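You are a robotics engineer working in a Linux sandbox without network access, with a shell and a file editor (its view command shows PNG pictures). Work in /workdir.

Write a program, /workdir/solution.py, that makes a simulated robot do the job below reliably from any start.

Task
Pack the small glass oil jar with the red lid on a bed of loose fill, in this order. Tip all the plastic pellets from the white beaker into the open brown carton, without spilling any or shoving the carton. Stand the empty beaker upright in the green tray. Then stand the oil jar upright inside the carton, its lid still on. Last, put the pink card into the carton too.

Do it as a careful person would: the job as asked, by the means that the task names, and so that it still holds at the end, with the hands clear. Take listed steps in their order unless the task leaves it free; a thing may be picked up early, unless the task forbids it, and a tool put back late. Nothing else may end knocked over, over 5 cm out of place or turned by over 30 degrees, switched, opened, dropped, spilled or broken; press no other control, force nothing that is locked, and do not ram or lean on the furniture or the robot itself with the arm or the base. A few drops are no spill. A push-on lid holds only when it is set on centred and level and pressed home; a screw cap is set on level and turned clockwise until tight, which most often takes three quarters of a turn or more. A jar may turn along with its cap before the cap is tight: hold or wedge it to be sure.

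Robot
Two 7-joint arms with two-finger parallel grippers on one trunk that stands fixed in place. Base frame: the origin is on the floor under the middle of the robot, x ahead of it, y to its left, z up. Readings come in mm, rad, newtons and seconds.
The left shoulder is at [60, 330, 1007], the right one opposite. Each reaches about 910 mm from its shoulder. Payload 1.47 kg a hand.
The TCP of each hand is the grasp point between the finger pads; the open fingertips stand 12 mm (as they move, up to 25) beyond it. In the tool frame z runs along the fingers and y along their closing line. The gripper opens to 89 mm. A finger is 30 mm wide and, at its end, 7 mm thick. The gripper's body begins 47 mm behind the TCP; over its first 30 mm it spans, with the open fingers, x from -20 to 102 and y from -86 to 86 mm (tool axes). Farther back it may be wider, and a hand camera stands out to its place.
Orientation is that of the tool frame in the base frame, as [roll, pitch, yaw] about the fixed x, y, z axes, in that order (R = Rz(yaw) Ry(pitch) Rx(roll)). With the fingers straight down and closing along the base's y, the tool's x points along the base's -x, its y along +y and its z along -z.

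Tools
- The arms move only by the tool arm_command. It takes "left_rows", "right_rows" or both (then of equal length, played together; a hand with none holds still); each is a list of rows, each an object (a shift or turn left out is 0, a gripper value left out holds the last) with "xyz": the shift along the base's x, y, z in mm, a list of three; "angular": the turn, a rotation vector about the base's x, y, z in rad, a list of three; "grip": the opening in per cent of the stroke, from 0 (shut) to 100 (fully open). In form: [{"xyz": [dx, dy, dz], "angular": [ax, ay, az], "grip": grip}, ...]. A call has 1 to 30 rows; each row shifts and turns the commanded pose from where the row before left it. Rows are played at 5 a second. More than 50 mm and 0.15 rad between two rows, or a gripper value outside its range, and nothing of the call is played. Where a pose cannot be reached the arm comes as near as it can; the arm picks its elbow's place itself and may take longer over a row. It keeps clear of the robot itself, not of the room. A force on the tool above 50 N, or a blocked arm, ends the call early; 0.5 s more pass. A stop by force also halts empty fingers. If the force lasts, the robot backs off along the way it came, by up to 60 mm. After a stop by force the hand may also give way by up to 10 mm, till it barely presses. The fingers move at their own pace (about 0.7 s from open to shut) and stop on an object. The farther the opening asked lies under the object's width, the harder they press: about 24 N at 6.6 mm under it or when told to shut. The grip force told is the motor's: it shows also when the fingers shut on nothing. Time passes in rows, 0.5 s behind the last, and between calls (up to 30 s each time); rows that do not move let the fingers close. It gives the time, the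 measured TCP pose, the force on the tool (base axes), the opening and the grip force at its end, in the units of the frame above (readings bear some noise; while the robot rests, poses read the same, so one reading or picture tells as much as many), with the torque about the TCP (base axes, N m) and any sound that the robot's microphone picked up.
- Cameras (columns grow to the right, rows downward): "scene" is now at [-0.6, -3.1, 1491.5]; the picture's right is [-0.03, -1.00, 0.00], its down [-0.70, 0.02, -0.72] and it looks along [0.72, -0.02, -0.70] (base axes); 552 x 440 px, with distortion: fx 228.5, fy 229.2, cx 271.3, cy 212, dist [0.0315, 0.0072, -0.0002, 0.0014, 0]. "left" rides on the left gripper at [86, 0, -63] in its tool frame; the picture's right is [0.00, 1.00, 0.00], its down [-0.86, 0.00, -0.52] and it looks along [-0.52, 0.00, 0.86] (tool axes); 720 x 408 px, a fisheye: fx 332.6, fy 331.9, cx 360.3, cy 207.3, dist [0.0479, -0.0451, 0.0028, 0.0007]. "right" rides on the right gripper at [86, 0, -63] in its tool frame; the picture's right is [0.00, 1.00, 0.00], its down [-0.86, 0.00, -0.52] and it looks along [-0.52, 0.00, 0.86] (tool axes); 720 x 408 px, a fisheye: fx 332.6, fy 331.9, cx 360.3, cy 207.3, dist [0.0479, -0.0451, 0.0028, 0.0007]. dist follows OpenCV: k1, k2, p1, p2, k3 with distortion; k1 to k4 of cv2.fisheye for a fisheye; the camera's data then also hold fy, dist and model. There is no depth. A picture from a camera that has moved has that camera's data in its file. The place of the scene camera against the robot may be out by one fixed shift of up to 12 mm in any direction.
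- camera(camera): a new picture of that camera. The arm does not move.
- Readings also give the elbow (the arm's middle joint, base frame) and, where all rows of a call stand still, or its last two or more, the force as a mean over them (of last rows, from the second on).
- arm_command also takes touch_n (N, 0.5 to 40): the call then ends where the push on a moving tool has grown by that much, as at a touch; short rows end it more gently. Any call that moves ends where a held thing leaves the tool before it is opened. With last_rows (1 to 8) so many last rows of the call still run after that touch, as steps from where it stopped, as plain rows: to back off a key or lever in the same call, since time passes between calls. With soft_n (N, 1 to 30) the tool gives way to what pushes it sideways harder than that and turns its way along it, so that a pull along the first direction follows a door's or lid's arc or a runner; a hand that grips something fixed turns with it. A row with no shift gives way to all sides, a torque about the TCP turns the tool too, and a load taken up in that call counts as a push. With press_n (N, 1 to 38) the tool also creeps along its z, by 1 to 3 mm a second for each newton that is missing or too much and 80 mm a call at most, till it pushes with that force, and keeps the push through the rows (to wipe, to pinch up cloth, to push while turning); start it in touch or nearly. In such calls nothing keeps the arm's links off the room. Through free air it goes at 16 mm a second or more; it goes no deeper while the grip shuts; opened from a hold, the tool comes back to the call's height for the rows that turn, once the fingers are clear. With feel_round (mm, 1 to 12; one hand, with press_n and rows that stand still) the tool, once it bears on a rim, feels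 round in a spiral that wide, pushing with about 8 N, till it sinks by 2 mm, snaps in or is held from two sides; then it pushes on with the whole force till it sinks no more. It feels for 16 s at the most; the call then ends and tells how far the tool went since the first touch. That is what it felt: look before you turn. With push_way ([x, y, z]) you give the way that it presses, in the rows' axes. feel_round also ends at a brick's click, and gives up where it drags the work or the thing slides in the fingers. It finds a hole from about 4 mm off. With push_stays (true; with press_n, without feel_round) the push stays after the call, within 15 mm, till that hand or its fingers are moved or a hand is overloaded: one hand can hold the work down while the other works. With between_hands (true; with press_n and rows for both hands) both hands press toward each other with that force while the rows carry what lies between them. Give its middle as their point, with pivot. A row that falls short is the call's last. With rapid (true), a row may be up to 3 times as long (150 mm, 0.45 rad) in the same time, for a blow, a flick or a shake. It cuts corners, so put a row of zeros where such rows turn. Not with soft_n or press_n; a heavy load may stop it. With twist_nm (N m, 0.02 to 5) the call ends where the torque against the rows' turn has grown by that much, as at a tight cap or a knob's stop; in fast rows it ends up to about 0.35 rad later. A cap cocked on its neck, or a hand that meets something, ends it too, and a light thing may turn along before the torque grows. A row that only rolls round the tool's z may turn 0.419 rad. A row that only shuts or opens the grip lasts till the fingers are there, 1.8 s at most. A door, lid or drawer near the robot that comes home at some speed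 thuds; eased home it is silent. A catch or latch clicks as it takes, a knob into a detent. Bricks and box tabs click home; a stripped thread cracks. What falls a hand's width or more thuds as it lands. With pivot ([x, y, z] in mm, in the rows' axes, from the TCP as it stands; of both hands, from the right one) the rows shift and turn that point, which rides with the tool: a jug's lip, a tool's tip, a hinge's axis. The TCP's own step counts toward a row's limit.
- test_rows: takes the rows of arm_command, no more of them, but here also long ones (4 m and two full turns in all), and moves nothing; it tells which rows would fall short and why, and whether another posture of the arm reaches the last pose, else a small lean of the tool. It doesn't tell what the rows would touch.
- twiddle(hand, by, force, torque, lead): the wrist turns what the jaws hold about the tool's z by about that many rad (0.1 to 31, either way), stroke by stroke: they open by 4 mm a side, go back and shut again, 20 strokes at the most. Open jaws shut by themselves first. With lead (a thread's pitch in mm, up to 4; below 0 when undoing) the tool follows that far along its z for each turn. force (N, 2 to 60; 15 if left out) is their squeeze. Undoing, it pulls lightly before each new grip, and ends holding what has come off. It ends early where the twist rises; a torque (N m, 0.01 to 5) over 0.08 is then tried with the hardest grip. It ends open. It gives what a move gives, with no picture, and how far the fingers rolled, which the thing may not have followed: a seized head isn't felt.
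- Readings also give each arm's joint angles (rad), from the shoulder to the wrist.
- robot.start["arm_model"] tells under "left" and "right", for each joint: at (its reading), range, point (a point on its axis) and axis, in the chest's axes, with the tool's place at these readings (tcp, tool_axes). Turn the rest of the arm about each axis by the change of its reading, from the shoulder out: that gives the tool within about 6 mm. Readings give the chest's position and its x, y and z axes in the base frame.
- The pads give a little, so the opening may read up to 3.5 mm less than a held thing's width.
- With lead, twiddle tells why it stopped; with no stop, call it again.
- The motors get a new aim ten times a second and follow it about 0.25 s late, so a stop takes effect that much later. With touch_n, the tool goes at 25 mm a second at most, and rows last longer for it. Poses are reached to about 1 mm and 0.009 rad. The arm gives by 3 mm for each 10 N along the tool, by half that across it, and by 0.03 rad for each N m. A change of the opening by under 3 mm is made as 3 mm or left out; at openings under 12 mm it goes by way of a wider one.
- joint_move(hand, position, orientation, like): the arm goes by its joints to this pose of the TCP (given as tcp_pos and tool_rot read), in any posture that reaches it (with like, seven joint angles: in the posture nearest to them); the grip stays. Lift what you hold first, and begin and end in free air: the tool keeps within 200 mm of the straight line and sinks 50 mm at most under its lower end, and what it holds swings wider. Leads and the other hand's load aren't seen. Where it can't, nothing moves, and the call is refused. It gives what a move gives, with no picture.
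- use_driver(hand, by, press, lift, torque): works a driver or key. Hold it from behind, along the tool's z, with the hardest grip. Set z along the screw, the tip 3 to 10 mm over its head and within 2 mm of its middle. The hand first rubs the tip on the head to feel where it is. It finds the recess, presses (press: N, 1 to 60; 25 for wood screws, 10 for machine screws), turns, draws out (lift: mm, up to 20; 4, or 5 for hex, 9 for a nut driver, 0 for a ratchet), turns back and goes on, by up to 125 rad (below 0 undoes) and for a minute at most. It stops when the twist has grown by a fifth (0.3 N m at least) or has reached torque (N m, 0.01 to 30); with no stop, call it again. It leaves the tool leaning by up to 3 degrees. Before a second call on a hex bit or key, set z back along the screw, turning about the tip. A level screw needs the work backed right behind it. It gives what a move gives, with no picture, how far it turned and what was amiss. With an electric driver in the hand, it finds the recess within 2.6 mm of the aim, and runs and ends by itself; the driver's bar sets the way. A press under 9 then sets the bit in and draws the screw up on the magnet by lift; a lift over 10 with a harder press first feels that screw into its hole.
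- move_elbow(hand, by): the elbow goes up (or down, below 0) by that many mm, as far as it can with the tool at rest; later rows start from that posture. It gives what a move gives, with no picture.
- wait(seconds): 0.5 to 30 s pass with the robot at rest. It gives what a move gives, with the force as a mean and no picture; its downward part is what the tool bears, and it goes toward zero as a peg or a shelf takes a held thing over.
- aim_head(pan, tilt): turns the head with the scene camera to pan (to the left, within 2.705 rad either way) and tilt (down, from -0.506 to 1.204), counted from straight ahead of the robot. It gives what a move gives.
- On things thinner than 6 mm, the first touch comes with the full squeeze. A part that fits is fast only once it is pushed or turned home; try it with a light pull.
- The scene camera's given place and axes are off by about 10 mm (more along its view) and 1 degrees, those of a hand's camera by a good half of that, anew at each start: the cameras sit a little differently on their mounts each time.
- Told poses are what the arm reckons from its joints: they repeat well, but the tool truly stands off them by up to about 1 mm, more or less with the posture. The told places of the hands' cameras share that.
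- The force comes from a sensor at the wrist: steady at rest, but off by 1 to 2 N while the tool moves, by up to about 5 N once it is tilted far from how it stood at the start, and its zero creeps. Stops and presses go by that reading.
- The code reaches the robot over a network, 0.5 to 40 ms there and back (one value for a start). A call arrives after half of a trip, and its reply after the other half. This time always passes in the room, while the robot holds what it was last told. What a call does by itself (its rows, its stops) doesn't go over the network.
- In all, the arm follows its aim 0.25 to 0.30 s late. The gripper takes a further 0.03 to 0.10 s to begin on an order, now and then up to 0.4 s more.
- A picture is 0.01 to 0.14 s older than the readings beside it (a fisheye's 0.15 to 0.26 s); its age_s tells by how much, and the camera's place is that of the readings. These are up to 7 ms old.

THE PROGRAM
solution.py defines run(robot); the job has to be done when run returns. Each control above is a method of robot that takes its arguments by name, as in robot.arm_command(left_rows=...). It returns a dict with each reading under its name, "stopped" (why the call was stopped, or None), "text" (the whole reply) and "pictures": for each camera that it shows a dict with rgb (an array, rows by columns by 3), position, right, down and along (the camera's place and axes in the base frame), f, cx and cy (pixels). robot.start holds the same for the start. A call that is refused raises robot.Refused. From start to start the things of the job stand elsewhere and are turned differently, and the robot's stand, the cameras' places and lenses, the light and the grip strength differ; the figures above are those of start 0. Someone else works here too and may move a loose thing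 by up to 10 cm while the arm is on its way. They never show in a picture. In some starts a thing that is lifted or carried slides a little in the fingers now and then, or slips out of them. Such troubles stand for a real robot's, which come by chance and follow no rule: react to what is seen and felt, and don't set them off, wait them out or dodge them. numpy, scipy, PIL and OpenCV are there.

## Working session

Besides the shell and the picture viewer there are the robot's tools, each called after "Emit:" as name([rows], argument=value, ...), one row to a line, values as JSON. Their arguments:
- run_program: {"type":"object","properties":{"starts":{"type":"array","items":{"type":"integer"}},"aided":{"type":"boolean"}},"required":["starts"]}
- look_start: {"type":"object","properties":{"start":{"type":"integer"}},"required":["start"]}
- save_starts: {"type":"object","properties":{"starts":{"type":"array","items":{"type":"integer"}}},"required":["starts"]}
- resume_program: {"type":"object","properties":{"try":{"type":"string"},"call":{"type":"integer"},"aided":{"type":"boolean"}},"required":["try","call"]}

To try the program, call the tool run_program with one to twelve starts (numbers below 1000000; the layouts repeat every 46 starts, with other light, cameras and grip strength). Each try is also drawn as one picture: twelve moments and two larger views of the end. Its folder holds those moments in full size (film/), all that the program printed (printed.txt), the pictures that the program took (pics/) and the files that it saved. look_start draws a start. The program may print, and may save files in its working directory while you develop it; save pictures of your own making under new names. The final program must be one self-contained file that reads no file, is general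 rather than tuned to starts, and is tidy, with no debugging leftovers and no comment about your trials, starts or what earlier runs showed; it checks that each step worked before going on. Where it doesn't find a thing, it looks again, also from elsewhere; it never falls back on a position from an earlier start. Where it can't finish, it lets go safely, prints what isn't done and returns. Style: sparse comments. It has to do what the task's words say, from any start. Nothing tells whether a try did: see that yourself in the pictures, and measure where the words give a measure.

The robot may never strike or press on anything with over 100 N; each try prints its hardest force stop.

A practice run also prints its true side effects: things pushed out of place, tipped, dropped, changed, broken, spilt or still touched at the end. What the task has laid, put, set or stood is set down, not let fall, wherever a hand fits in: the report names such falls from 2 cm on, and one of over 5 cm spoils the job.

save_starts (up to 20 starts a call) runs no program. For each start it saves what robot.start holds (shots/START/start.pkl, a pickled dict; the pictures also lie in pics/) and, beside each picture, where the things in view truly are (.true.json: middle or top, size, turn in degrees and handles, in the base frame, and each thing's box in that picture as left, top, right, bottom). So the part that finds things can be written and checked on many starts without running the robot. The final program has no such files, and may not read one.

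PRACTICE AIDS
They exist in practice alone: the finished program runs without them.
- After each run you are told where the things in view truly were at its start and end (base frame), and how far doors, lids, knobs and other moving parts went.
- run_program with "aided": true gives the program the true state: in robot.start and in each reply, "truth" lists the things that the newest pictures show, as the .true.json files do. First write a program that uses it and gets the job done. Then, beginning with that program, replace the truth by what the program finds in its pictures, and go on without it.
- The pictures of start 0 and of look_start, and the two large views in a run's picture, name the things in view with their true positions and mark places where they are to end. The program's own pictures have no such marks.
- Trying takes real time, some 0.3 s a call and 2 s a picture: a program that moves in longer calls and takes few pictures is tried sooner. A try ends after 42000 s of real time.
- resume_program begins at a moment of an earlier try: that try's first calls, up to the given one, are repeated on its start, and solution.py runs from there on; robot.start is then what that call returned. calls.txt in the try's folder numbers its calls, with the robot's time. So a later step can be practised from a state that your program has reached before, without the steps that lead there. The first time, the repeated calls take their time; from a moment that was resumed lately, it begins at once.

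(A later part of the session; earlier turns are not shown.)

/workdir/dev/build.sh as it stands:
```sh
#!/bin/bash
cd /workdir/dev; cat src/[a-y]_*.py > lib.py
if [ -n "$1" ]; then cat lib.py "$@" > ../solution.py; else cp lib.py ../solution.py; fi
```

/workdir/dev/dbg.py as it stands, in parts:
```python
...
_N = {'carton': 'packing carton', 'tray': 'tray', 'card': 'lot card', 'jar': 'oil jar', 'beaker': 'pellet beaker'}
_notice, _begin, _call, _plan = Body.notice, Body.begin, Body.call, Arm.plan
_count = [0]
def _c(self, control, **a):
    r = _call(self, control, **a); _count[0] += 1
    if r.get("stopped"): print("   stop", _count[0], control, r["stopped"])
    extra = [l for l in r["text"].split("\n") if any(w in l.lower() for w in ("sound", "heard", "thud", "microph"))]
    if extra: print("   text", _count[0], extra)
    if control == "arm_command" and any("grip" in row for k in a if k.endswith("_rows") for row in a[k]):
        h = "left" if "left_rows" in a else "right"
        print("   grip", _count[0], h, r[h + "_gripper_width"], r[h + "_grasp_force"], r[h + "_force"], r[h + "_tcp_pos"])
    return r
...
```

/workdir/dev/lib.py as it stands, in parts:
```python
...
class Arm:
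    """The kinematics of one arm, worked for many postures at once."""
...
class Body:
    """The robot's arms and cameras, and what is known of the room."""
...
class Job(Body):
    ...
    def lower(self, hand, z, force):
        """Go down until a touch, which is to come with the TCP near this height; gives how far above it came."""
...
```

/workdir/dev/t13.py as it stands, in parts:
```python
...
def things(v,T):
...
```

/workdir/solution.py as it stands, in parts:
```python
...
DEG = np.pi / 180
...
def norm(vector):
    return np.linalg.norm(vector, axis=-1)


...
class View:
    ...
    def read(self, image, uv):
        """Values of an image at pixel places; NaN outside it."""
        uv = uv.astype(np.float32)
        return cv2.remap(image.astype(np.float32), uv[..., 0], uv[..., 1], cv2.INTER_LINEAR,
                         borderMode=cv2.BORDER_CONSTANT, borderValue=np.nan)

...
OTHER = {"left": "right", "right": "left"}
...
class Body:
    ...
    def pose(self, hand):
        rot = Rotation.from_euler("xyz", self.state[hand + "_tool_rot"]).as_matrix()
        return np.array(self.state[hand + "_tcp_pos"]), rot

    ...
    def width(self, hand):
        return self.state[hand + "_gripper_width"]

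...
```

```bash
cd /workdir/dev; python - <<'E'
s=open('dbg.py').read()
s=s.replace('''    if r.get("stopped"): print''','''    for x in r.get("truth") or []:
        n = {v: k for k, v in _N.items()}.get(x["name"], x["name"]); c = np.array(x["centre"], float)
        h = [k for k in OTHER if self.held[k] == n]
        if h:
            p, R = self.pose(h[0]); rel = (c - p) @ R; last = _last.get("in" + n)
            if last is None or norm(rel - last) > 2.5: print("   INHAND", _count[0], n, rel, "tilt", x["tilt"], "tooltilt", round(float(np.arcsin(R[2, 2]) / DEG)), round(float(np.arcsin(R[2, 1]) / DEG)), "w", self.width(h[0])); _last["in" + n] = rel
        elif n in _last and (norm(c - _last[n][0]) > 2.5 or abs(x["tilt"] - _last[n][1]) > 2):
            print("   MOVED", _count[0], control, n, c - _last[n][0], "to", c, "tilt", x["tilt"], "yaw", x["yaw"])
        _last[n] = c, x["tilt"]
    if r.get("stopped"): print''').replace("_count = [0]","_count = [0]; _last = {}")
s=s.replace('''r["stopped"])
    extra''','''r["stopped"][:110])
    extra''')
open('dbg.py','w').write(s)
E
./build.sh dbg.py; python -c "import ast;ast.parse(open('/workdir/solution.py').read())"
```

```text
(no output)
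```

Emit:
run_program(starts=[0,1,2,3], aided=true)

```text
start 0: the program crashed; ended at 133 s after 79 calls; force stops 0; side effects: none; picture: runs/013_start0/film.png
truly, at the start (base frame, mm): pellet beaker middle [657.0, -101.0, 785.0], turned 110.0 degrees; packing carton middle [508.0, 130.0, 780.0], turned -138.0 degrees; tray middle [803.0, -330.0, 737.0], turned 161.0 degrees; oil jar middle [694.0, 299.0, 782.0], turned 63.0 degrees; lot card middle [591.0, -205.0, 721.0], turned -41.0 degrees
truly, at the end (base frame, mm): pellet beaker middle [801.0, -326.0, 789.0], turned 62.0 degrees; packing carton middle [508.0, 130.0, 780.0], turned -138.0 degrees; tray middle [803.0, -330.0, 737.0], turned 161.0 degrees; oil jar middle [694.0, 299.0, 782.0], turned 63.0 degrees; lot card middle [591.0, -205.0, 721.0], turned -41.0 degrees; lid middle [694.0, 299.0, 849.0], turned 63.0 degrees; work lamp plug middle [677.0, 526.0, 860.0], turned 45.0 degrees; brass contact middle [802.0, 252.0, 727.0], turned 102.0 degrees; brass contact middle [830.0, 291.0, 727.0], turned -54.0 degrees; brass contact middle [872.0, 253.0, 727.0], turned 50.0 degrees; brass contact middle [892.0, 211.0, 727.0], turned -7.0 degrees; brass contact middle [742.0, 64.0, 727.0], turned -142.0 degrees; brass contact middle [827.0, 64.0, 727.0], turned -135.0 degrees; work lamp cord middle [1004.0, 270.0, 729.0]; small parts bin middle [1007.0, 405.0, 745.0], turned -105.0 degrees; brass contact middle [933.0, 85.0, 727.0], turned -149.0 degrees
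-92.   0.] to [792. -28. 727.] tilt 0 yaw -134.0
   MOVED 77 wait brass contact [35. 92.  0.] to [827.  64. 727.] tilt 0 yaw -135.0
   MOVED 77 wait brass contact [-25. 188.   0.] to [802. 252. 727.] tilt 0 yaw 102.0
   MOVED 78 camera brass contact [ -60. -188.    0.] to [742.  64. 727.] tilt 0 yaw -142.0
   MOVED 78 camera brass contact [ 50. -92.   0.] to [792. -28. 727.] tilt 0 yaw -134.0
   MOVED 78 camera brass contact [35. 92.  0.] to [827.  64. 727.] tilt 0 yaw -135.0
   MOVED 78 camera brass contact [-25. 188.   0.] to [802. 252. 727.] tilt 0 yaw 102.0
   look 78 t=128 from [ 508.  128. 1111.] carton [-3.4  1.1] jar [-1.5  0.7] (0.1s)
   plan [13, 13] (0.21, 'direct') (0.9s)
   plan [13, 13] (0.21, 'direct') (0.6s)
   plan [13, 13] (0.21, 'direct') (0.6s)
   MOVED 79 arm_command brass contact [28. 39.  0.] to [830. 291. 727.] tilt 0 yaw -54.0
   MOVED 79 arm_command brass contact [ 42. -38.   0.] to [872. 253. 727.] tilt 0 yaw 50.0
   MOVED 79 arm_command brass contact [ 20. -42.   0.] to [892. 211. 727.] tilt 0 yaw -7.0
   MOVED 79 arm_command brass contact [-150. -147.    0.] to [742.  64. 727.] tilt 0 yaw -142.0
   MOVED 79 arm_command brass contact [85.  0.  0.] to [827.  64. 727.] tilt 0 yaw -135.0
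Traceback (most recent call last):
  File "solution.py", line 1257, in run
    job.persist(steps[0][0])
    ~~~~~~~~~~~^^^^^^^^^^^^^
  File "solution.py", line 1241, in persist
    return step()
  File "solution.py", line 1055, in pack_jar
    self.take(PACKER, "jar", self.jar_stages, 0)
    ~~~~~~~~~^^^^^^^^^^^^^^^^^^^^^^^^^^^^^^^^^^^
  File "solution.py", line 877, in take
    self.lift(hand, name, squeeze, self.approach(hand, name, stages))
                                   ~~~~~~~~~~~~~^^^^^^^^^^^^^^^^^^^^
  File "solution.py", line 843, in approach
    keys = self.begin(hand, stages())
  File "solution.py", line 598, in begin
    self.move(hand, keys[:1])
    ~~~~~~~~~^^^^^^^^^^^^^^^^
  File "solution.py", line 640, in move
    stopped = self.call("arm_command", **{hand + "_rows": rows[first:first + 30]}, **options)["stopped"]
              ~~~~~~~~~^^^^^^^^^^^^^^^^^^^^^^^^^^^^^^^^^^^^^^^^^^^^^^^^^^^^^^^^^^^^^^^^^^^^^^
  File "solution.py", line 1280, in _c
    _last[n] = c, x["tilt"]
                  ~^^^^^^^^
KeyError: 'tilt'

start 1: the program crashed; ended at 136 s after 81 calls; force stops 0; side effects: none; picture: runs/013_start1/film.png
truly, at the start (base frame, mm): pellet beaker middle [666.0, 28.0, 785.0], turned 16.0 degrees; packing carton middle [469.0, 206.0, 780.0], turned -122.0 degrees; tray middle [784.0, -252.0, 737.0], turned 102.0 degrees; oil jar middle [741.0, 369.0, 782.0], turned -30.0 degrees; lot card middle [509.0, -14.0, 721.0], turned -135.0 degrees
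truly, at the end (base frame, mm): pellet beaker middle [786.0, -252.0, 789.0], turned -25.0 degrees; packing carton middle [469.0, 206.0, 780.0], turned -122.0 degrees; tray middle [784.0, -252.0, 737.0], turned 102.0 degrees; oil jar middle [741.0, 369.0, 782.0], turned -30.0 degrees; lot card middle [509.0, -14.0, 721.0], turned -135.0 degrees; lid middle [741.0, 369.0, 849.0], turned -30.0 degrees; brass contact middle [802.0, 323.0, 727.0], turned 102.0 degrees; brass contact middle [830.0, 362.0, 727.0], turned -54.0 degrees; work lamp plug middle [677.0, 596.0, 860.0], turned 45.0 degrees; brass contact middle [872.0, 324.0, 727.0], turned 50.0 degrees; brass contact middle [892.0, 282.0, 727.0], turned -7.0 degrees; brass contact middle [742.0, 134.0, 727.0], turned -142.0 degrees; brass contact middle [827.0, 135.0, 727.0], turned -135.0 degrees; work lamp cord middle [1004.0, 341.0, 729.0]; brass contact middle [933.0, 156.0, 727.0], turned -149.0 degrees; brass contact middle [792.0, 43.0, 727.0], turned -134.0 degrees
ilt 0 yaw -142.0
   look 75 t=126 from [ 465.  207. 1109.] carton [-0.8  2.6] card [2.6 1.8] (0.1s)
   bed 0.9257407 [62.  8.  9.] 9191.824
   grip 76 left 88.9 0.0 [0.8, 0.5, -0.5] [456.5, 170.6, 1010.5]
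   look 78 t=128 from [ 465.  207. 1109.] carton [-0.7  2.7] card [2.6 1.8] (0.1s)
   look 80 t=130 from [ 310. -377. 1212.] carton [-0.7  2.7] tray [-0.5 -0.5] beaker [0.3 0. ] jar [0.6 3.7] card [2.6 1.8] (0.2s)
   plan [13, 13] (1.06, [-0.1, 0.9, -0.0, 0.6, 0.0, 1.6, 1.0]) (0.6s)
   plan [13, 13] (1.21, [-0.1, 0.9, 0.0, 0.6, -0.0, 1.6, -1.6]) (0.4s)
   plan [13, 13] (0.17, 'direct') (0.8s)
   plan [13, 13] (0.27, 'direct') (0.5s)
   plan [13, 13] (0.17, 'direct') (0.7s)
   MOVED 81 arm_command brass contact [ 60. 189.   0.] to [802. 323. 727.] tilt 0 yaw 102.0
   MOVED 81 arm_command brass contact [28. 39.  0.] to [830. 362. 727.] tilt 0 yaw -54.0
   MOVED 81 arm_command brass contact [ 42. -38.   0.] to [872. 324. 727.] tilt 0 yaw 50.0
   MOVED 81 arm_command brass contact [ 20. -42.   0.] to [892. 282. 727.] tilt 0 yaw -7.0
   MOVED 81 arm_command brass contact [-150. -148.    0.] to [742. 134. 727.] tilt 0 yaw -142.0
   MOVED 81 arm_command brass contact [85.  1.  0.] to [827. 135. 727.] tilt 0 yaw -135.0
Traceback (most recent call last):
  File "solution.py", line 1257, in run
    job.persist(steps[0][0])
    ~~~~~~~~~~~^^^^^^^^^^^^^
  File "solution.py", line 1241, in persist
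    return step()
  File "solution.py", line 1055, in pack_jar
    self.take(PACKER, "jar", self.jar_stages, 0)
    ~~~~~~~~~^^^^^^^^^^^^^^^^^^^^^^^^^^^^^^^^^^^
  File "solution.py", line 877, in take
    self.lift(hand, name, squeeze, self.approach(hand, name, stages))
                                   ~~~~~~~~~~~~~^^^^^^^^^^^^^^^^^^^^
  File "solution.py", line 843, in approach
    keys = self.begin(hand, stages())
  File "solution.py", line 598, in begin
    self.move(hand, keys[:1])
    ~~~~~~~~~^^^^^^^^^^^^^^^^
  File "solution.py", line 640, in move
    stopped = self.call("arm_command", **{hand + "_rows": rows[first:first + 30]}, **options)["stopped"]
              ~~~~~~~~~^^^^^^^^^^^^^^^^^^^^^^^^^^^^^^^^^^^^^^^^^^^^^^^^^^^^^^^^^^^^^^^^^^^^^^
  File "solution.py", line 1280, in _c
    _last[n] = c, x["tilt"]
                  ~^^^^^^^^
KeyError: 'tilt'

start 2: the program crashed; ended at 139 s after 86 calls; force stops 0; side effects: none; picture: runs/013_start2/film.png
truly, at the start (base frame, mm): pellet beaker middle [692.0, -154.0, 785.0], turned -120.0 degrees; packing carton middle [542.0, 91.0, 780.0], turned -11.0 degrees; tray middle [805.0, -407.0, 737.0], turned 152.0 degrees; oil jar middle [636.0, 368.0, 782.0], turned 0.0 degrees; lot card middle [591.0, -199.0, 721.0], turned -37.0 degrees
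truly, at the end (base frame, mm): pellet beaker middle [807.0, -403.0, 789.0], turned -156.0 degrees; packing carton middle [542.0, 91.0, 780.0], turned -11.0 degrees; tray middle [805.0, -407.0, 737.0], turned 152.0 degrees; oil jar middle [636.0, 368.0, 782.0], turned 0.0 degrees; lot card middle [591.0, -199.0, 721.0], turned -37.0 degrees; lid middle [636.0, 368.0, 849.0], turned 0.0 degrees; work lamp plug middle [677.0, 455.0, 860.0], turned 45.0 degrees; brass contact middle [830.0, 220.0, 727.0], turned -54.0 degrees; brass contact middle [802.0, 181.0, 727.0], turned 102.0 degrees; brass contact middle [872.0, 182.0, 727.0], turned 50.0 degrees; brass contact middle [892.0, 141.0, 727.0], turned -7.0 degrees; small parts bin middle [1007.0, 334.0, 745.0], turned -105.0 degrees; brass contact middle [742.0, -7.0, 727.0], turned -142.0 degrees; work lamp cord middle [1004.0, 199.0, 729.0]; brass contact middle [827.0, -7.0, 727.0], turned -135.0 degrees
brass contact [70.  1.  0.] to [872. 182. 727.] tilt 0 yaw 50.0
   MOVED 84 wait brass contact [ 20. -41.   0.] to [892. 141. 727.] tilt 0 yaw -7.0
   MOVED 84 wait brass contact [-150. -148.    0.] to [742.  -7. 727.] tilt 0 yaw -142.0
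   MOVED 85 camera brass contact [ 88. 227.   0.] to [830. 220. 727.] tilt 0 yaw -54.0
   MOVED 85 camera brass contact [-28. -39.   0.] to [802. 181. 727.] tilt 0 yaw 102.0
   MOVED 85 camera brass contact [70.  1.  0.] to [872. 182. 727.] tilt 0 yaw 50.0
   MOVED 85 camera brass contact [ 20. -41.   0.] to [892. 141. 727.] tilt 0 yaw -7.0
   MOVED 85 camera brass contact [-150. -148.    0.] to [742.  -7. 727.] tilt 0 yaw -142.0
   look 85 t=136 from [ 606.  224. 1009.] jar [-0.4  1.8] (0.0s)
   MOVED 86 arm_command brass contact [ 88. 227.   0.] to [830. 220. 727.] tilt 0 yaw -54.0
   MOVED 86 arm_command brass contact [-28. -39.   0.] to [802. 181. 727.] tilt 0 yaw 102.0
   MOVED 86 arm_command brass contact [70.  1.  0.] to [872. 182. 727.] tilt 0 yaw 50.0
   MOVED 86 arm_command brass contact [ 20. -41.   0.] to [892. 141. 727.] tilt 0 yaw -7.0
   MOVED 86 arm_command brass contact [-150. -148.    0.] to [742.  -7. 727.] tilt 0 yaw -142.0
Traceback (most recent call last):
  File "solution.py", line 1257, in run
    job.persist(steps[0][0])
    ~~~~~~~~~~~^^^^^^^^^^^^^
  File "solution.py", line 1241, in persist
    return step()
  File "solution.py", line 1055, in pack_jar
    self.take(PACKER, "jar", self.jar_stages, 0)
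    ~~~~~~~~~^^^^^^^^^^^^^^^^^^^^^^^^^^^^^^^^^^^
  File "solution.py", line 877, in take
    self.lift(hand, name, squeeze, self.approach(hand, name, stages))
                                   ~~~~~~~~~~~~~^^^^^^^^^^^^^^^^^^^^
  File "solution.py", line 853, in approach
    self.move(hand, [self.exits[hand][-1], replace(key, pos=key.pos + drift)], step=16)
    ~~~~~~~~~^^^^^^^^^^^^^^^^^^^^^^^^^^^^^^^^^^^^^^^^^^^^^^^^^^^^^^^^^^^^^^^^^^^^^^^^^^
  File "solution.py", line 640, in move
    stopped = self.call("arm_command", **{hand + "_rows": rows[first:first + 30]}, **options)["stopped"]
              ~~~~~~~~~^^^^^^^^^^^^^^^^^^^^^^^^^^^^^^^^^^^^^^^^^^^^^^^^^^^^^^^^^^^^^^^^^^^^^^
  File "solution.py", line 1280, in _c
    _last[n] = c, x["tilt"]
                  ~^^^^^^^^
KeyError: 'tilt'

start 3: the program crashed; ended at 116 s after 74 calls; force stops 0; side effects: none; picture: runs/013_start3/film.png
truly, at the start (base frame, mm): pellet beaker middle [629.0, -59.0, 785.0], turned 101.0 degrees; packing carton middle [532.0, 117.0, 780.0], turned -138.0 degrees; tray middle [759.0, -356.0, 737.0], turned 154.0 degrees; oil jar middle [652.0, 349.0, 782.0], turned -125.0 degrees; lot card middle [482.0, -162.0, 721.0], turned 111.0 degrees
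truly, at the end (base frame, mm): pellet beaker middle [762.0, -352.0, 789.0], turned 58.0 degrees; packing carton middle [532.0, 117.0, 780.0], turned -138.0 degrees; tray middle [759.0, -356.0, 737.0], turned 154.0 degrees; oil jar middle [652.0, 349.0, 782.0], turned -125.0 degrees; lot card middle [482.0, -162.0, 721.0], turned 111.0 degrees; lid middle [652.0, 349.0, 849.0], turned -125.0 degrees; work lamp plug middle [641.0, 490.0, 860.0], turned 45.0 degrees; brass contact middle [794.0, 256.0, 727.0], turned -54.0 degrees; brass contact middle [767.0, 217.0, 727.0], turned 102.0 degrees; brass contact middle [836.0, 218.0, 727.0], turned 50.0 degrees; brass contact middle [857.0, 176.0, 727.0], turned -7.0 degrees; small parts bin middle [972.0, 370.0, 745.0], turned -105.0 degrees; brass contact middle [707.0, 28.0, 727.0], turned -142.0 degrees; work lamp cord middle [969.0, 235.0, 729.0]; brass contact middle [792.0, 28.0, 727.0], turned -135.0 degrees
ss contact [35. 91.  0.] to [792.  28. 727.] tilt 0 yaw -135.0
   MOVED 73 camera brass contact [-25. 189.   0.] to [767. 217. 727.] tilt 0 yaw 102.0
   MOVED 73 camera brass contact [27. 39.  0.] to [794. 256. 727.] tilt 0 yaw -54.0
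   MOVED 73 camera brass contact [ 42. -38.   0.] to [836. 218. 727.] tilt 0 yaw 50.0
   MOVED 73 camera brass contact [ 21. -42.   0.] to [857. 176. 727.] tilt 0 yaw -7.0
   look 73 t=112 from [ 314. -382. 1220.] carton [0.1 1.6] tray [-1.9  1.4] beaker [ 0.4 -1.3] jar [-3.4 -2.9] card [-2.9 -1.3] (0.2s)
   plan [13, 13] (0.36, [0.8, 1.0, -1.5, 1.4, 1.0, 1.6, 0.5]) (0.7s)
   plan [13, 13] (0.34, [0.8, 1.3, -1.9, 1.4, 1.4, 1.9, 1.7]) (0.5s)
   plan [13, 13] (0.34, [0.8, 1.2, -1.8, 1.4, 1.3, 1.8, 2.0]) (0.5s)
   MOVED 74 joint_move brass contact [-63.  80.   0.] to [794. 256. 727.] tilt 0 yaw -54.0
   MOVED 74 joint_move brass contact [-27. -39.   0.] to [767. 217. 727.] tilt 0 yaw 102.0
   MOVED 74 joint_move brass contact [69.  1.  0.] to [836. 218. 727.] tilt 0 yaw 50.0
   MOVED 74 joint_move brass contact [ 21. -42.   0.] to [857. 176. 727.] tilt 0 yaw -7.0
   MOVED 74 joint_move brass contact [-150. -148.    0.] to [707.  28. 727.] tilt 0 yaw -142.0
Traceback (most recent call last):
  File "solution.py", line 1257, in run
    job.persist(steps[0][0])
    ~~~~~~~~~~~^^^^^^^^^^^^^
  File "solution.py", line 1241, in persist
    return step()
  File "solution.py", line 1055, in pack_jar
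    self.take(PACKER, "jar", self.jar_stages, 0)
    ~~~~~~~~~^^^^^^^^^^^^^^^^^^^^^^^^^^^^^^^^^^^
  File "solution.py", line 877, in take
    self.lift(hand, name, squeeze, self.approach(hand, name, stages))
                                   ~~~~~~~~~~~~~^^^^^^^^^^^^^^^^^^^^
  File "solution.py", line 843, in approach
    keys = self.begin(hand, stages())
  File "solution.py", line 600, in begin
    self.transfer(hand, posture, keys[0])
    ~~~~~~~~~~~~~^^^^^^^^^^^^^^^^^^^^^^^^
  File "solution.py", line 619, in transfer
    reply = self.call("joint_move", hand=hand, position=pos[index].tolist(), like=postures[index].tolist(),
  File "solution.py", line 1280, in _c
    _last[n] = c, x["tilt"]
                  ~^^^^^^^^
KeyError: 'tilt'
```

```bash
cd /workdir/dev; cat > dbg.py <<'E'

# ---- debugging hooks (practice only)
import time as _t, builtins as _b
np.set_printoptions(precision=1, suppress=True, linewidth=200)
_N = {'carton': 'packing carton', 'tray': 'tray', 'card': 'lot card', 'jar': 'oil jar', 'beaker': 'pellet beaker'}
_R = {v: k for k, v in _N.items()}
_notice, _begin, _call, _plan = Body.notice, Body.begin, Body.call, Arm.plan
_count = [0]; _last = {}
_f = open("dbg.txt", "w")
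def print(*a):
    _b.print(*a, file=_f, flush=True)
    if not str(a[0]).startswith(("   ", "==")): _b.print(*a)
def _c(self, control, **a):
    try: r = _call(self, control, **a)
    finally: _count[0] += 1
    for x in r.get("truth") or []:
        n = _R.get(x["name"])
        if not n: continue
        c = np.array(x["centre"], float); tilt = x.get("tilt", 0)
        h = [k for k in OTHER if self.held[k] == n]
        if h:
            p, R = self.pose(h[0]); rel = (c - p) @ R; last = _last.get("in" + n)
            if last is None or norm(rel - last) > 2.5: print("   INHAND", _count[0], n, rel, "tilt", tilt, "tooltilt", round(float(np.arcsin(R[2, 2]) / DEG)), round(float(np.arcsin(R[2, 1]) / DEG)), "w", self.width(h[0])); _last["in" + n] = rel
        elif n in _last and (norm(c - _last[n][0]) > 2.5 or abs(tilt - _last[n][1]) > 2):
            print("   MOVED", _count[0], control, n, c - _last[n][0], "to", c, "tilt", tilt, "yaw", x.get("yaw"))
        _last[n] = c, tilt
    if r.get("stopped"): print("   stop", _count[0], control, r["stopped"][:150].replace("the force on the tool changed by as much as was asked", "TOUCH").split("; the commanded")[0])
    extra = [l for l in r["text"].split("\n") if any(w in l.lower() for w in ("sound", "heard", "thud", "microph"))]
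    if extra: print("   text", _count[0], extra)
    if control == "arm_command" and any("grip" in row for k in a if k.endswith("_rows") for row in a[k]):
        h = "left" if "left_rows" in a else "right"
        print("   grip", _count[0], h, r[h + "_gripper_width"], r[h + "_grasp_force"], r[h + "_force"], r[h + "_tcp_pos"])
    return r
def _n(self, view, *a):
    t = _t.process_time(); seen = _notice(self, view, *a)
    T = {x['name']: x for x in self.state.get("truth", []) or []}
    out = []
    for n in seen:
        p = self.things[n]; tr = T.get(_N[n])
        out.append(f"{n} {(p.pos - tr['centre'])[:2]}" + (f" tilt{tr['tilt']}" if tr.get('tilt') else "") if tr else f"{n} {p.pos[:2]}")
    print(f"   look {_count[0]} t={self.state['t']:.0f} from {view.pos.round()}", *out)
    return seen
def _p(self, stages, room, now, free, rng):
    t = _t.process_time(); b = _plan(self, stages, room, now, free, rng)
    print("   plan", [len(s) for s in stages], None if not b else (round(float(b[0]), 2), "direct" if b[1] is None else b[1].round(1).tolist()), f"({_t.process_time() - t:.1f}s)")
    return b
Body.notice, Body.call, Arm.plan = _n, _c, _p
E
./build.sh dbg.py
```

```text
(no output)
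```

Emit:
run_program(starts=[0,1,2,3,4,5], aided=true)

```text
start 0: the program ran to its end; ended at 277 s after 175 calls; force stops 0; side effects: none; picture: runs/014_start0/film.png
truly, at the start (base frame, mm): pellet beaker middle [657.0, -101.0, 785.0], turned 110.0 degrees; packing carton middle [508.0, 130.0, 780.0], turned -138.0 degrees; tray middle [803.0, -330.0, 737.0], turned 161.0 degrees; oil jar middle [694.0, 299.0, 782.0], turned 63.0 degrees; lot card middle [591.0, -205.0, 721.0], turned -41.0 degrees
truly, at the end (base frame, mm): pellet beaker middle [803.0, -326.0, 789.0], turned 63.0 degrees; packing carton middle [508.0, 130.0, 780.0], turned -138.0 degrees; tray middle [803.0, -330.0, 737.0], turned 161.0 degrees; oil jar middle [553.0, 177.0, 798.0], turned 48.0 degrees; lot card middle [459.0, 98.0, 731.0], turned 103.0 degrees; lid middle [553.0, 177.0, 864.0], turned 48.0 degrees; brass contact middle [742.0, 64.0, 727.0], turned -142.0 degrees; brass contact middle [792.0, -28.0, 727.0], turned -134.0 degrees; brass contact middle [827.0, 64.0, 727.0], turned -135.0 degrees; brass contact middle [802.0, 252.0, 727.0], turned 102.0 degrees
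survey: the right arm did not reach its posture: None
survey: the right arm did not reach its posture: None
survey: the right arm did not reach its posture: None
Done.

start 1: the program ran to its end; ended at 598 s after 374 calls; force stops 0; side effects: none; picture: runs/014_start1/film.png
truly, at the start (base frame, mm): pellet beaker middle [666.0, 28.0, 785.0], turned 16.0 degrees; packing carton middle [469.0, 206.0, 780.0], turned -122.0 degrees; tray middle [784.0, -252.0, 737.0], turned 102.0 degrees; oil jar middle [741.0, 369.0, 782.0], turned -30.0 degrees; lot card middle [509.0, -14.0, 721.0], turned -135.0 degrees
truly, at the end (base frame, mm): pellet beaker middle [787.0, -250.0, 789.0], turned -24.0 degrees; packing carton middle [469.0, 206.0, 780.0], turned -122.0 degrees; tray middle [784.0, -252.0, 737.0], turned 102.0 degrees; oil jar middle [498.0, 263.0, 798.0], turned -12.0 degrees; lot card middle [524.0, -121.0, 721.0], turned -61.0 degrees; lid middle [498.0, 263.0, 865.0], turned -12.0 degrees; brass contact middle [792.0, 43.0, 727.0], turned -134.0 degrees; brass contact middle [742.0, 134.0, 727.0], turned -142.0 degrees; brass contact middle [827.0, 135.0, 727.0], turned -135.0 degrees; brass contact middle [969.0, -79.0, 731.0], turned 29.0 degrees
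survey: the right arm did not reach its posture: None
survey: the left arm did not reach its posture: None
pack_card: the card does not follow the fingers
pack_card: the card does not follow the fingers
pack_card: the card does not follow the fingers
pack_card: there is no way to slide the card to the edge
pack_card: there is no way to slide the card to the edge
pack_card: there is no way to slide the card to the edge
Stopped, as there is no way to slide the card to the edge. Not done: putting the card into the carton.

start 2: the program ran to its end; ended at 292 s after 179 calls; force stops 0; side effects: none; picture: runs/014_start2/film.png
truly, at the start (base frame, mm): pellet beaker middle [692.0, -154.0, 785.0], turned -120.0 degrees; packing carton middle [542.0, 91.0, 780.0], turned -11.0 degrees; tray middle [805.0, -407.0, 737.0], turned 152.0 degrees; oil jar middle [636.0, 368.0, 782.0], turned 0.0 degrees; lot card middle [591.0, -199.0, 721.0], turned -37.0 degrees
truly, at the end (base frame, mm): pellet beaker middle [807.0, -403.0, 789.0], turned -156.0 degrees; packing carton middle [542.0, 91.0, 780.0], turned -11.0 degrees; tray middle [805.0, -407.0, 737.0], turned 152.0 degrees; oil jar middle [603.0, 85.0, 798.0], turned -58.0 degrees; lot card middle [526.0, 88.0, 731.0], turned -91.0 degrees; lid middle [602.0, 85.0, 864.0], turned -58.0 degrees; brass contact middle [742.0, -7.0, 727.0], turned -142.0 degrees; brass contact middle [802.0, 181.0, 727.0], turned 102.0 degrees; brass contact middle [827.0, -7.0, 727.0], turned -135.0 degrees; brass contact middle [792.0, -99.0, 727.0], turned -134.0 degrees; work lamp plug middle [677.0, 455.0, 860.0], turned 45.0 degrees; brass contact middle [830.0, 220.0, 727.0], turned -54.0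 degrees
pack_jar: the right arm did not reach its posture: None
Done.

start 3: the program ran to its end; ended at 405 s after 259 calls; force stops 0; side effects: none; picture: runs/014_start3/film.png
truly, at the start (base frame, mm): pellet beaker middle [629.0, -59.0, 785.0], turned 101.0 degrees; packing carton middle [532.0, 117.0, 780.0], turned -138.0 degrees; tray middle [759.0, -356.0, 737.0], turned 154.0 degrees; oil jar middle [652.0, 349.0, 782.0], turned -125.0 degrees; lot card middle [482.0, -162.0, 721.0], turned 111.0 degrees
truly, at the end (base frame, mm): pellet beaker middle [763.0, -354.0, 789.0], turned 58.0 degrees; packing carton middle [532.0, 117.0, 780.0], turned -138.0 degrees; tray middle [759.0, -356.0, 737.0], turned 154.0 degrees; oil jar middle [568.0, 162.0, 798.0], turned -177.0 degrees; lot card middle [516.0, -229.0, 721.0], turned 122.0 degrees; brass contact middle [757.0, -63.0, 727.0], turned -134.0 degrees; brass contact middle [707.0, 28.0, 727.0], turned -142.0 degrees; lid middle [568.0, 162.0, 864.0], turned -177.0 degrees; brass contact middle [792.0, 28.0, 727.0], turned -135.0 degrees
pack_card: the card does not follow the fingers
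pack_card: the card does not follow the fingers
pack_card: the left arm did not reach its posture: None
pack_card: the left arm did not reach its posture: None
pack_card: the left arm did not reach its posture: stopped (left hand): the arm was blocked (hand on something outside); the commanded pose is now the measured one
pack_card: the left arm did not reach its posture: None
Stopped, as the left arm did not reach its posture: None. Not done: putting the card into the carton.

start 4: the program ran to its end; ended at 696 s after 447 calls; force stops 1, the hardest at 50 N; side effects: none; picture: runs/014_start4/film.png
truly, at the start (base frame, mm): pellet beaker middle [639.0, 34.0, 785.0], turned 103.0 degrees; packing carton middle [475.0, 205.0, 780.0], turned -116.0 degrees; tray middle [854.0, -317.0, 737.0], turned 45.0 degrees; oil jar middle [631.0, 500.0, 782.0], turned 22.0 degrees; lot card middle [690.0, -150.0, 721.0], turned -147.0 degrees
truly, at the end (base frame, mm): pellet beaker middle [858.0, -316.0, 789.0], turned 57.0 degrees; packing carton middle [475.0, 205.0, 780.0], turned -116.0 degrees; tray middle [854.0, -317.0, 737.0], turned 45.0 degrees; oil jar middle [496.0, 267.0, 798.0], turned -1.0 degrees; lot card middle [663.0, -234.0, 721.0], turned 146.0 degrees; lid middle [496.0, 268.0, 865.0], turned -1.0 degrees; brass contact middle [792.0, 43.0, 727.0], turned -134.0 degrees; brass contact middle [1025.0, -114.0, 731.0], turned -63.0 degrees; brass contact middle [742.0, 134.0, 727.0], turned -142.0 degrees; brass contact middle [827.0, 135.0, 727.0], turned -135.0 degrees; brass contact middle [1072.0, -110.0, 731.0], turned -32.0 degrees
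survey: the right arm did not reach its posture: None
survey: the left arm did not reach its posture: None
pack_card: the card does not follow the fingers
pack_card: stopped in row 2 (right hand): the force on the tool passed its limit at 50 N (the readings are from after the stop); the commanded pose is now the measured one
pack_card: the card is not where it was
pack_card: the card does not follow the fingers
pack_card: the right hand fell short
pack_card: the card does not follow the fingers
Stopped, as the card does not follow the fingers. Not done: putting the card into the carton.

start 5: the program ran to its end; ended at 424 s after 295 calls; force stops 0; side effects: none; picture: runs/014_start5/film.png
truly, at the start (base frame, mm): pellet beaker middle [679.0, -45.0, 785.0], turned -58.0 degrees; packing carton middle [436.0, 22.0, 780.0], turned -51.0 degrees; tray middle [793.0, -315.0, 737.0], turned 158.0 degrees; oil jar middle [733.0, 329.0, 782.0], turned -83.0 degrees; lot card middle [607.0, -178.0, 721.0], turned -2.0 degrees
truly, at the end (base frame, mm): pellet beaker middle [794.0, -315.0, 789.0], turned -97.0 degrees; packing carton middle [436.0, 22.0, 780.0], turned -51.0 degrees; tray middle [793.0, -315.0, 737.0], turned 158.0 degrees; oil jar middle [480.0, -28.0, 798.0], turned -122.0 degrees; lot card middle [569.0, -234.0, 721.0], turned -24.0 degrees; lid middle [480.0, -28.0, 864.0], turned -122.0 degrees; brass contact middle [792.0, -28.0, 727.0], turned -134.0 degrees; brass contact middle [742.0, 64.0, 727.0], turned -142.0 degrees; brass contact middle [827.0, 64.0, 727.0], turned -135.0 degrees
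survey: the left arm did not reach its posture: None
stand_beaker: the left arm did not reach its posture: None
pack_card: the card does not follow the fingers
pack_card: the card does not follow the fingers
pack_card: there is no way to slide the card to the edge
pack_card: there is no way to slide the card to the edge
pack_card: there is no way to slide the card to the edge
pack_card: there is no way to slide the card to the edge
Stopped, as there is no way to slide the card to the edge. Not done: putting the card into the carton.
```

```bash
cd /workdir/runs; ls 014_start1; grep -v "plan \[" 014_start1/dbg.txt | head -120 | cut -c1-200
```

```text
calls.txt
dbg.txt
film
film.png
pics
printed.txt
solution.py
== finding the things 0.0
   look 0 t=0 from [ 231.  235. 1221.] carton [-3.3  2. ] tray [-2.2  4.7] beaker [-6.2  4.6] jar [-3.  3.]
   look 0 t=0 from [ 233.  -28. 1282.] carton [-2.9 -0.1] tray [-2.3 -1.4] beaker [-4.9 -1. ] jar [-1.4 -0.9] card [-2.6 -2.3]
survey: the right arm did not reach its posture: None
   look 4 t=9 from [ 231.  235. 1221.] carton [-3.3  2.1] tray [-2.2  4.8] beaker [-6.2  4.7] jar [-3.1  3.1]
   look 4 t=9 from [ 233.  -28. 1282.] carton [-2.9 -0.1] tray [-2.3 -1.4] beaker [-4.9 -1. ] jar [-1.4 -0.9] card [-2.6 -2.3]
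   look 7 t=13 from [ 312. -372. 1211.] carton [-2.9 -0.1] tray [1.2 0.4] beaker [-0.4 -1. ] jar [-1.4 -0.9] card [-0.2 -0.3]
   look 10 t=19 from [ 452.  339. 1149.] carton [1.  1.6] jar [3.1 3.7]
   side 0.28 62.61127564851712
   edge 0.01 -49.5 262.43396213856755
survey: the left arm did not reach its posture: None
   look 14 t=24 from [ 231.  237. 1220.] carton [-1.7  1.1] tray [1.2 0.4] beaker [-3.8  2.8] jar [3.1 3.7]
   look 14 t=24 from [ 233.  -28. 1281.] carton [-2.9  0.5] tray [-2.2 -0.3] beaker [-5.  -0.3] jar [3.1 3.7] card [-2.6 -1.6]
   look 17 t=27 from [ 312. -372. 1211.] carton [-2.9  0.5] tray [0.6 0.1] beaker [-1.6 -1.5] jar [3.1 3.7] card [-0.5 -0.8]
   look 20 t=30 from [ 456.  334. 1149.] carton [-0.5  1.2] tray [0.6 0.1] beaker [0.3 6.1]
   side 0.31 61.61161832354153
   edge 0.04 -45.5 283.3664794966261
   look 23 t=34 from [ 322.  378. 1211.] carton [-3.2  2. ] tray [0.6 0.1] beaker [0.3 6.1]
== tipping the pellets into the carton 33.6
   grip 24 right 88.9 0.1 [0.4, 0.8, 0.3] [380.7, -303.6, 1167.0]
   look 26 t=36 from [ 312. -372. 1211.] carton [-3.2  2. ] tray [0.7 0.1] beaker [0.3 6.1] jar [3.1 3.7] card [-0.6 -0.8]
   look 30 t=45 from [ 679. -106. 1035.] carton [-2.4  2. ] beaker [ 0.7 -0.1] jar [3.1 3.7]
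   look 33 t=49 from [679. -92. 905.] beaker [0.7 0. ] card [-3.   0.3]
   look 36 t=52 from [679. -52. 896.] beaker [ 0.7 -0.1]
   grip 38 right 83.6 22.4 [0.3, 3.3, 1.1] [667.3, 25.9, 791.8]
   INHAND 39 beaker [-5.3  0.4  5.7] tilt 0 tooltilt -12 0 w 83.6
   look 45 t=65 from [ 322.  378. 1211.] carton [-3.2  1.7]
== standing the beaker in the tray 87.2
   look 61 t=100 from [ 320.  377. 1212.] carton [-2.3  2.5] tray [0.7 0.1] jar [0.8 3.5]
   stop 65 arm_command stopped in row 26 (right hand): TOUCH
   grip 66 right 88.9 0.2 [0.9, 3.6, 2.2] [783.9, -252.8, 796.0]
   look 70 t=116 from [ 718. -351. 1048.] carton [-2.3  2.5] beaker [-0.1  0. ] card [-3.   0.3]
== standing the jar in the carton 116.1
   look 75 t=126 from [ 464.  208. 1109.] carton [-0.9  2.6] card [2.5 1.4]
   bed 0.91214144 [64.  8.  9.] 9230.1875
   grip 76 left 88.9 0.1 [0.7, 0.6, -0.8] [455.3, 170.8, 1010.6]
   look 78 t=128 from [ 465.  208. 1109.] carton [-1.   2.5] card [2.6 1.3]
   look 80 t=129 from [ 310. -377. 1212.] carton [-1.   2.5] tray [-0.2  0.2] beaker [-0.1  0. ] jar [0.8 3.5] card [2.6 1.3]
   look 83 t=137 from [ 746.  385. 1059.] jar [0.6 4.3]
   look 86 t=140 from [756. 407. 967.] jar [0.4 4.3]
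   grip 88 left 55.7 28.2 [0.5, 0.8, -0.4] [741.1, 373.1, 819.1]
   INHAND 89 jar [-15.9   1.   33.2] tilt 0 tooltilt -70 0 w 55.7
   look 95 t=152 from [ 310. -377. 1212.] carton [-1.   2.5] tray [-0.2  0.2] beaker [-0.1  0. ] card [2.6 1.3]
   stop 99 arm_command stopped in row 25 (left hand): TOUCH
   grip 100 left 75.9 0.1 [0.4, -0.2, -0.4] [495.3, 266.8, 833.5]
   look 104 t=167 from [ 496.  287. 1055.] carton [0.1 2. ] jar [0.7 2.7] tilt1
   jar rise 2.5 lean 1.3600092920062972
== putting the card into the carton 166.9
   look 107 t=171 from [ 310. -377. 1212.] carton [0.1 2. ] tray [-0.2  0.2] beaker [-0.1  0. ] jar [0.7 2.7] tilt1 card [2.6 1.3]
   look 110 t=176 from [ 498.  -36. 1040.] carton [0.1 2. ] jar [0.7 2.7] tilt1 card [ 0.7 -0.4]
   edge 0.67 -45.0 285.8728442786993
   card 315.93432489151576 -26.36013389286103 -89.87801900990232
   grip 111 right 34.1 0.1 [1.0, 1.0, 1.9] [469.5, -27.2, 937.4]
   look 115 t=185 from [573. -92. 845.] card [-0.4 -0.3]
   MOVED 116 arm_command card [ 65. -22.   0.] to [574. -36. 721.] tilt 0 yaw -135.0
   stop 117 arm_command stopped in row 8 (right hand): TOUCH
   MOVED 118 arm_command card [ 18. -42.   1.] to [592. -78. 722.] tilt 1 yaw -135.0
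   MOVED 119 arm_command card [ 4. 39. -1.] to [596. -39. 721.] tilt 0 yaw -110.0
   MOVED 120 arm_command card [-23. -17.   0.] to [573. -56. 721.] tilt 1 yaw -109.0
   look 125 t=207 from [ 504.  -29. 1037.] card [2.1 2.5]
   edge 0.54 -45.0 286.3728442786993
   card 389.81337852536006 -43.012162292423014 -63.37653557835386
   grip 126 right 34.1 0.0 [0.1, 2.5, 0.9] [495.9, -58.3, 934.5]
   look 130 t=214 from [623.  17. 841.] card [0.  0.4]
   stop 132 arm_command stopped in row 5 (right hand): TOUCH
   MOVED 133 arm_command card [-20. -20.   0.] to [553. -77. 721.] tilt 0 yaw -109.0
   MOVED 135 arm_command card [-20. -18.   0.] to [533. -96. 721.] tilt 0 yaw -108.0
   look 140 t=233 from [ 558.  -84. 1036.] card [0.  0.8]
   edge 0.43 -45.0 286.3728442786993
   card 389.56474435523575 14.792812680034054 -62.2576341338041
   grip 141 right 34.1 0.1 [0.0, 2.8, 1.3] [546.5, -110.5, 933.3]
   look 145 t=241 from [581. -24. 842.] card [-0.6 -0.4]
   stop 147 arm_command stopped in row 5 (right hand): TOUCH
   MOVED 149 arm_command card [-3. -3.  0.] to [530. -99. 721.] tilt 0 yaw -107.0
   look 154 t=256 from [ 558.  -83. 1038.] card [2.4 2.6]
   edge 0.41 -45.0 286.37284427869935
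   card 389.96618664321244 16.045365512540275 -63.30022216186478
   grip 155 right 34.1 0.1 [0.6, 2.5, 1.3] [545.6, -110.0, 934.6]
   look 159 t=264 from [582. -24. 845.] card [-0.7 -0.3]
   stop 161 arm_command stopped in row 9 (right hand): TOUCH
   MOVED 163 arm_command card [-3. -4.  0.] to [ 527. -104.  721.] tilt 0 yaw -107.0
   look 168 t=280 from [ 559.  -84. 1038.] card [3.3 5.7]
   edge 0.43 -45.24999999999999 285.872849038339
   card 389.73137214940056 19.865546310249965 -62.59521314785045
   grip 169 right 34.1 0.0 [0.3, 2.6, 1.1] [546.3, -110.9, 935.2]
   look 173 t=291 from [ 627. -119.  842.] card [0.3 0.2]
   stop 175 arm_command stopped in row 6 (right hand): TOUCH
   MOVED 176 arm_command card [-3.  2.  0.] to [ 524. -103.  721.] tilt 0 yaw -101.0
   MOVED 177 arm_command card [-4. -2.  0.] to [ 520. -105.  721.] tilt 0 yaw -100.0
pack_card: the card does not follow the fingers
   look 184 t=307 from [586. -23. 956.] card [0.4 0.8]
   look 187 t=311 from [ 555.  -81. 1037.] card [0.8 1.2]
   edge 0.42 -45.0 286.3851789129629
   card 386.960567485502 29.529691044907892 -54.08659877378542
   grip 188 right 34.1 0.1 [0.4, 3.0, 1.3] [543.1, -108.0, 934.4]
   look 192 t=324 from [ 620. -106.  841.] card [-0.4 -0.5]
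   stop 194 arm_command stopped in row 5 (right hand): TOUCH
   MOVED 195 arm_command card [-5.  0.  0.] to [ 515. -105.  721.] tilt 0 yaw -93.0
   look 201 t=339 from [ 557.  -79. 1038.] card [0.9 1.5]
   edge 0.4 -45.0 286.38517891296283
   card 383.2834815082061 31.294992324314904 -47.24284948132296
   grip 202 right 34.1 0.0 [0.2, 2.2, 1.4] [545.4, -106.2, 934.6]
   look 206 t=351 from [545.   7. 842.] card [-0.2  0.2]
   stop 208 arm_command stopped in row 6 (right hand): TOUCH
   MOVED 209 arm_command card [46.  1.  0.] to [ 562. -103.  721.] tilt 0 yaw -94.0
   MOVED 210 arm_command card [-3. -2.  0.] to [ 559. -105.  721.] tilt 0 yaw -90.0
   MOVED 211 arm_command card [-18. -14.   0.] to [ 541. -119.  721.] tilt 0 yaw -90.0
   look 216 t=370 from [ 553.  -79. 1038.] card [-1.1  0.9]
   edge 0.46 -45.0 286.38517891296283
   card 409.86957311979967 26.853074239189734 -45.847339198797705
   grip 217 right 34.1 0.0 [0.0, 2.1, 1.2] [540.7, -105.8, 934.4]
   look 221 t=379 from [ 635. -107.  842.] card [-0.4 -1. ]
   stop 223 arm_command stopped in row 6 (right hand): TOUCH
   MOVED 224 arm_command card [ 8. -4.  0.] to [ 548. -123.  721.] tilt 0 yaw -91.0
   MOVED 225 arm_command card [-3. -2.  0.] to [ 545. -125.  721.] tilt 0 yaw -87.0
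   look 231 t=394 from [ 574.  -95. 1037.] card [0.8 1.2]
   edge 0.4 -45.0 286.38517891296283
   card 418.06099422606934 26.71583910817066 -41.32400976309224
   grip 232 right 34.1 0.1 [0.4, 2.3, 0.8] [561.0, -122.2, 934.0]
   look 236 t=403 from [ 642. -102.  841.] card [ 0.2 -0.2]
```

```bash
cd /workdir/runs; head -24 014_start0/dbg.txt | cut -c1-200; head -20 014_start0/calls.txt | cut -c1-400
```

```text
== finding the things 0.0
   look 0 t=0 from [ 285.  130. 1207.] carton [-1.4 -1.4] tray [-3.2 -9. ] beaker [-2.9 -1.7] jar [ 1.7 -2.5] card [-1.7 -3.2]
   look 0 t=0 from [ 266. -157. 1290.] carton [-1.4 -1.4] tray [-5.5  0.8] beaker [-6.4  0.1] jar [ 1.7 -2.5] card [-4.8  0.7]
   plan [3] (0.37, [2.5, -1.6, -0.2, 1.8, -1.1, 2.7, -2.5]) (0.0s)
survey: the right arm did not reach its posture: None
   look 3 t=4 from [ 285.  130. 1207.] carton [-1.5 -1.7] tray [-3.2 -9.2] beaker [-2.9 -1.9] jar [ 1.8 -2.7] card [-1.7 -3.4]
   look 3 t=4 from [ 266. -157. 1290.] carton [-1.5 -1.7] tray [-5.5  0.8] beaker [-6.5  0. ] jar [ 1.8 -2.7] card [-4.8  0.7]
   plan [3] (0.25, [2.4, -1.5, -0.4, 1.8, -1.1, 2.5, -2.6]) (0.0s)
survey: the right arm did not reach its posture: None
   look 6 t=8 from [ 285.  130. 1207.] carton [-1.4 -1.6] tray [-3.2 -9.2] beaker [-2.9 -1.9] jar [ 1.7 -2.7] card [-1.7 -3.3]
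   look 6 t=8 from [ 266. -157. 1290.] carton [-1.4 -1.6] tray [-5.5  0.8] beaker [-6.4  0.1] jar [ 1.7 -2.7] card [-4.8  0.7]
   plan [3] (0.23, [2.5, -1.6, -0.3, 1.8, -1.1, 2.6, -2.5]) (0.0s)
survey: the right arm did not reach its posture: None
   look 9 t=12 from [ 285.  130. 1207.] carton [-1.4 -1.6] tray [-3.2 -9.2] beaker [-2.8 -1.9] jar [ 1.7 -2.7] card [-1.7 -3.3]
   look 9 t=12 from [ 266. -157. 1290.] carton [-1.4 -1.6] tray [-5.5  0.8] beaker [-6.4  0.1] jar [ 1.7 -2.7] card [-4.8  0.7]
   plan [3] (0.49, [0.3, -0.6, -0.2, 2.0, -0.0, 1.6, 2.5]) (0.0s)
   look 13 t=22 from [ 312. -382. 1215.] carton [-1.4 -1.6] tray [-3.6  0.8] beaker [-4.4 -2.3] jar [ 1.7 -2.7] card [-3.5 -0.3]
   plan [14] (0.03, 'direct') (0.1s)
   look 16 t=27 from [ 433.  258. 1151.] carton [ 1.  -1.2] jar [ 3.1 -1.4]
   side 0.68 112.61940777125592
   edge 0.13 -45.5 236.48703072286918
   plan [3] (0.4, [1.1, 1.4, -2.6, 1.8, 0.9, 2.4, 1.2]) (0.0s)
   look 22 t=35 from [ 320.  381. 1212.] carton [ 1.  -1.2] tray [-3.6  0.8] beaker [-4.4 -2.3] jar [-2.  -2.1] card [-3.5 -0.3]
== tipping the pellets into the carton 35.4
1 2.3 s joint_move
2 3.3 s wait
3 4.4 s wait
4 6.5 s joint_move
5 7.5 s wait
6 8.5 s wait
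7 10.2 s joint_move
8 11.2 s wait
9 12.2 s wait
10 16.9 s joint_move
11 20.6 s joint_move
12 21.6 s wait
13 21.6 s camera
14 25.7 s arm_command
15 26.8 s wait
16 26.8 s camera
17 29.5 s joint_move
18 31.0 s joint_move
19 32.4 s joint_move
20 34.4 s joint_move
```

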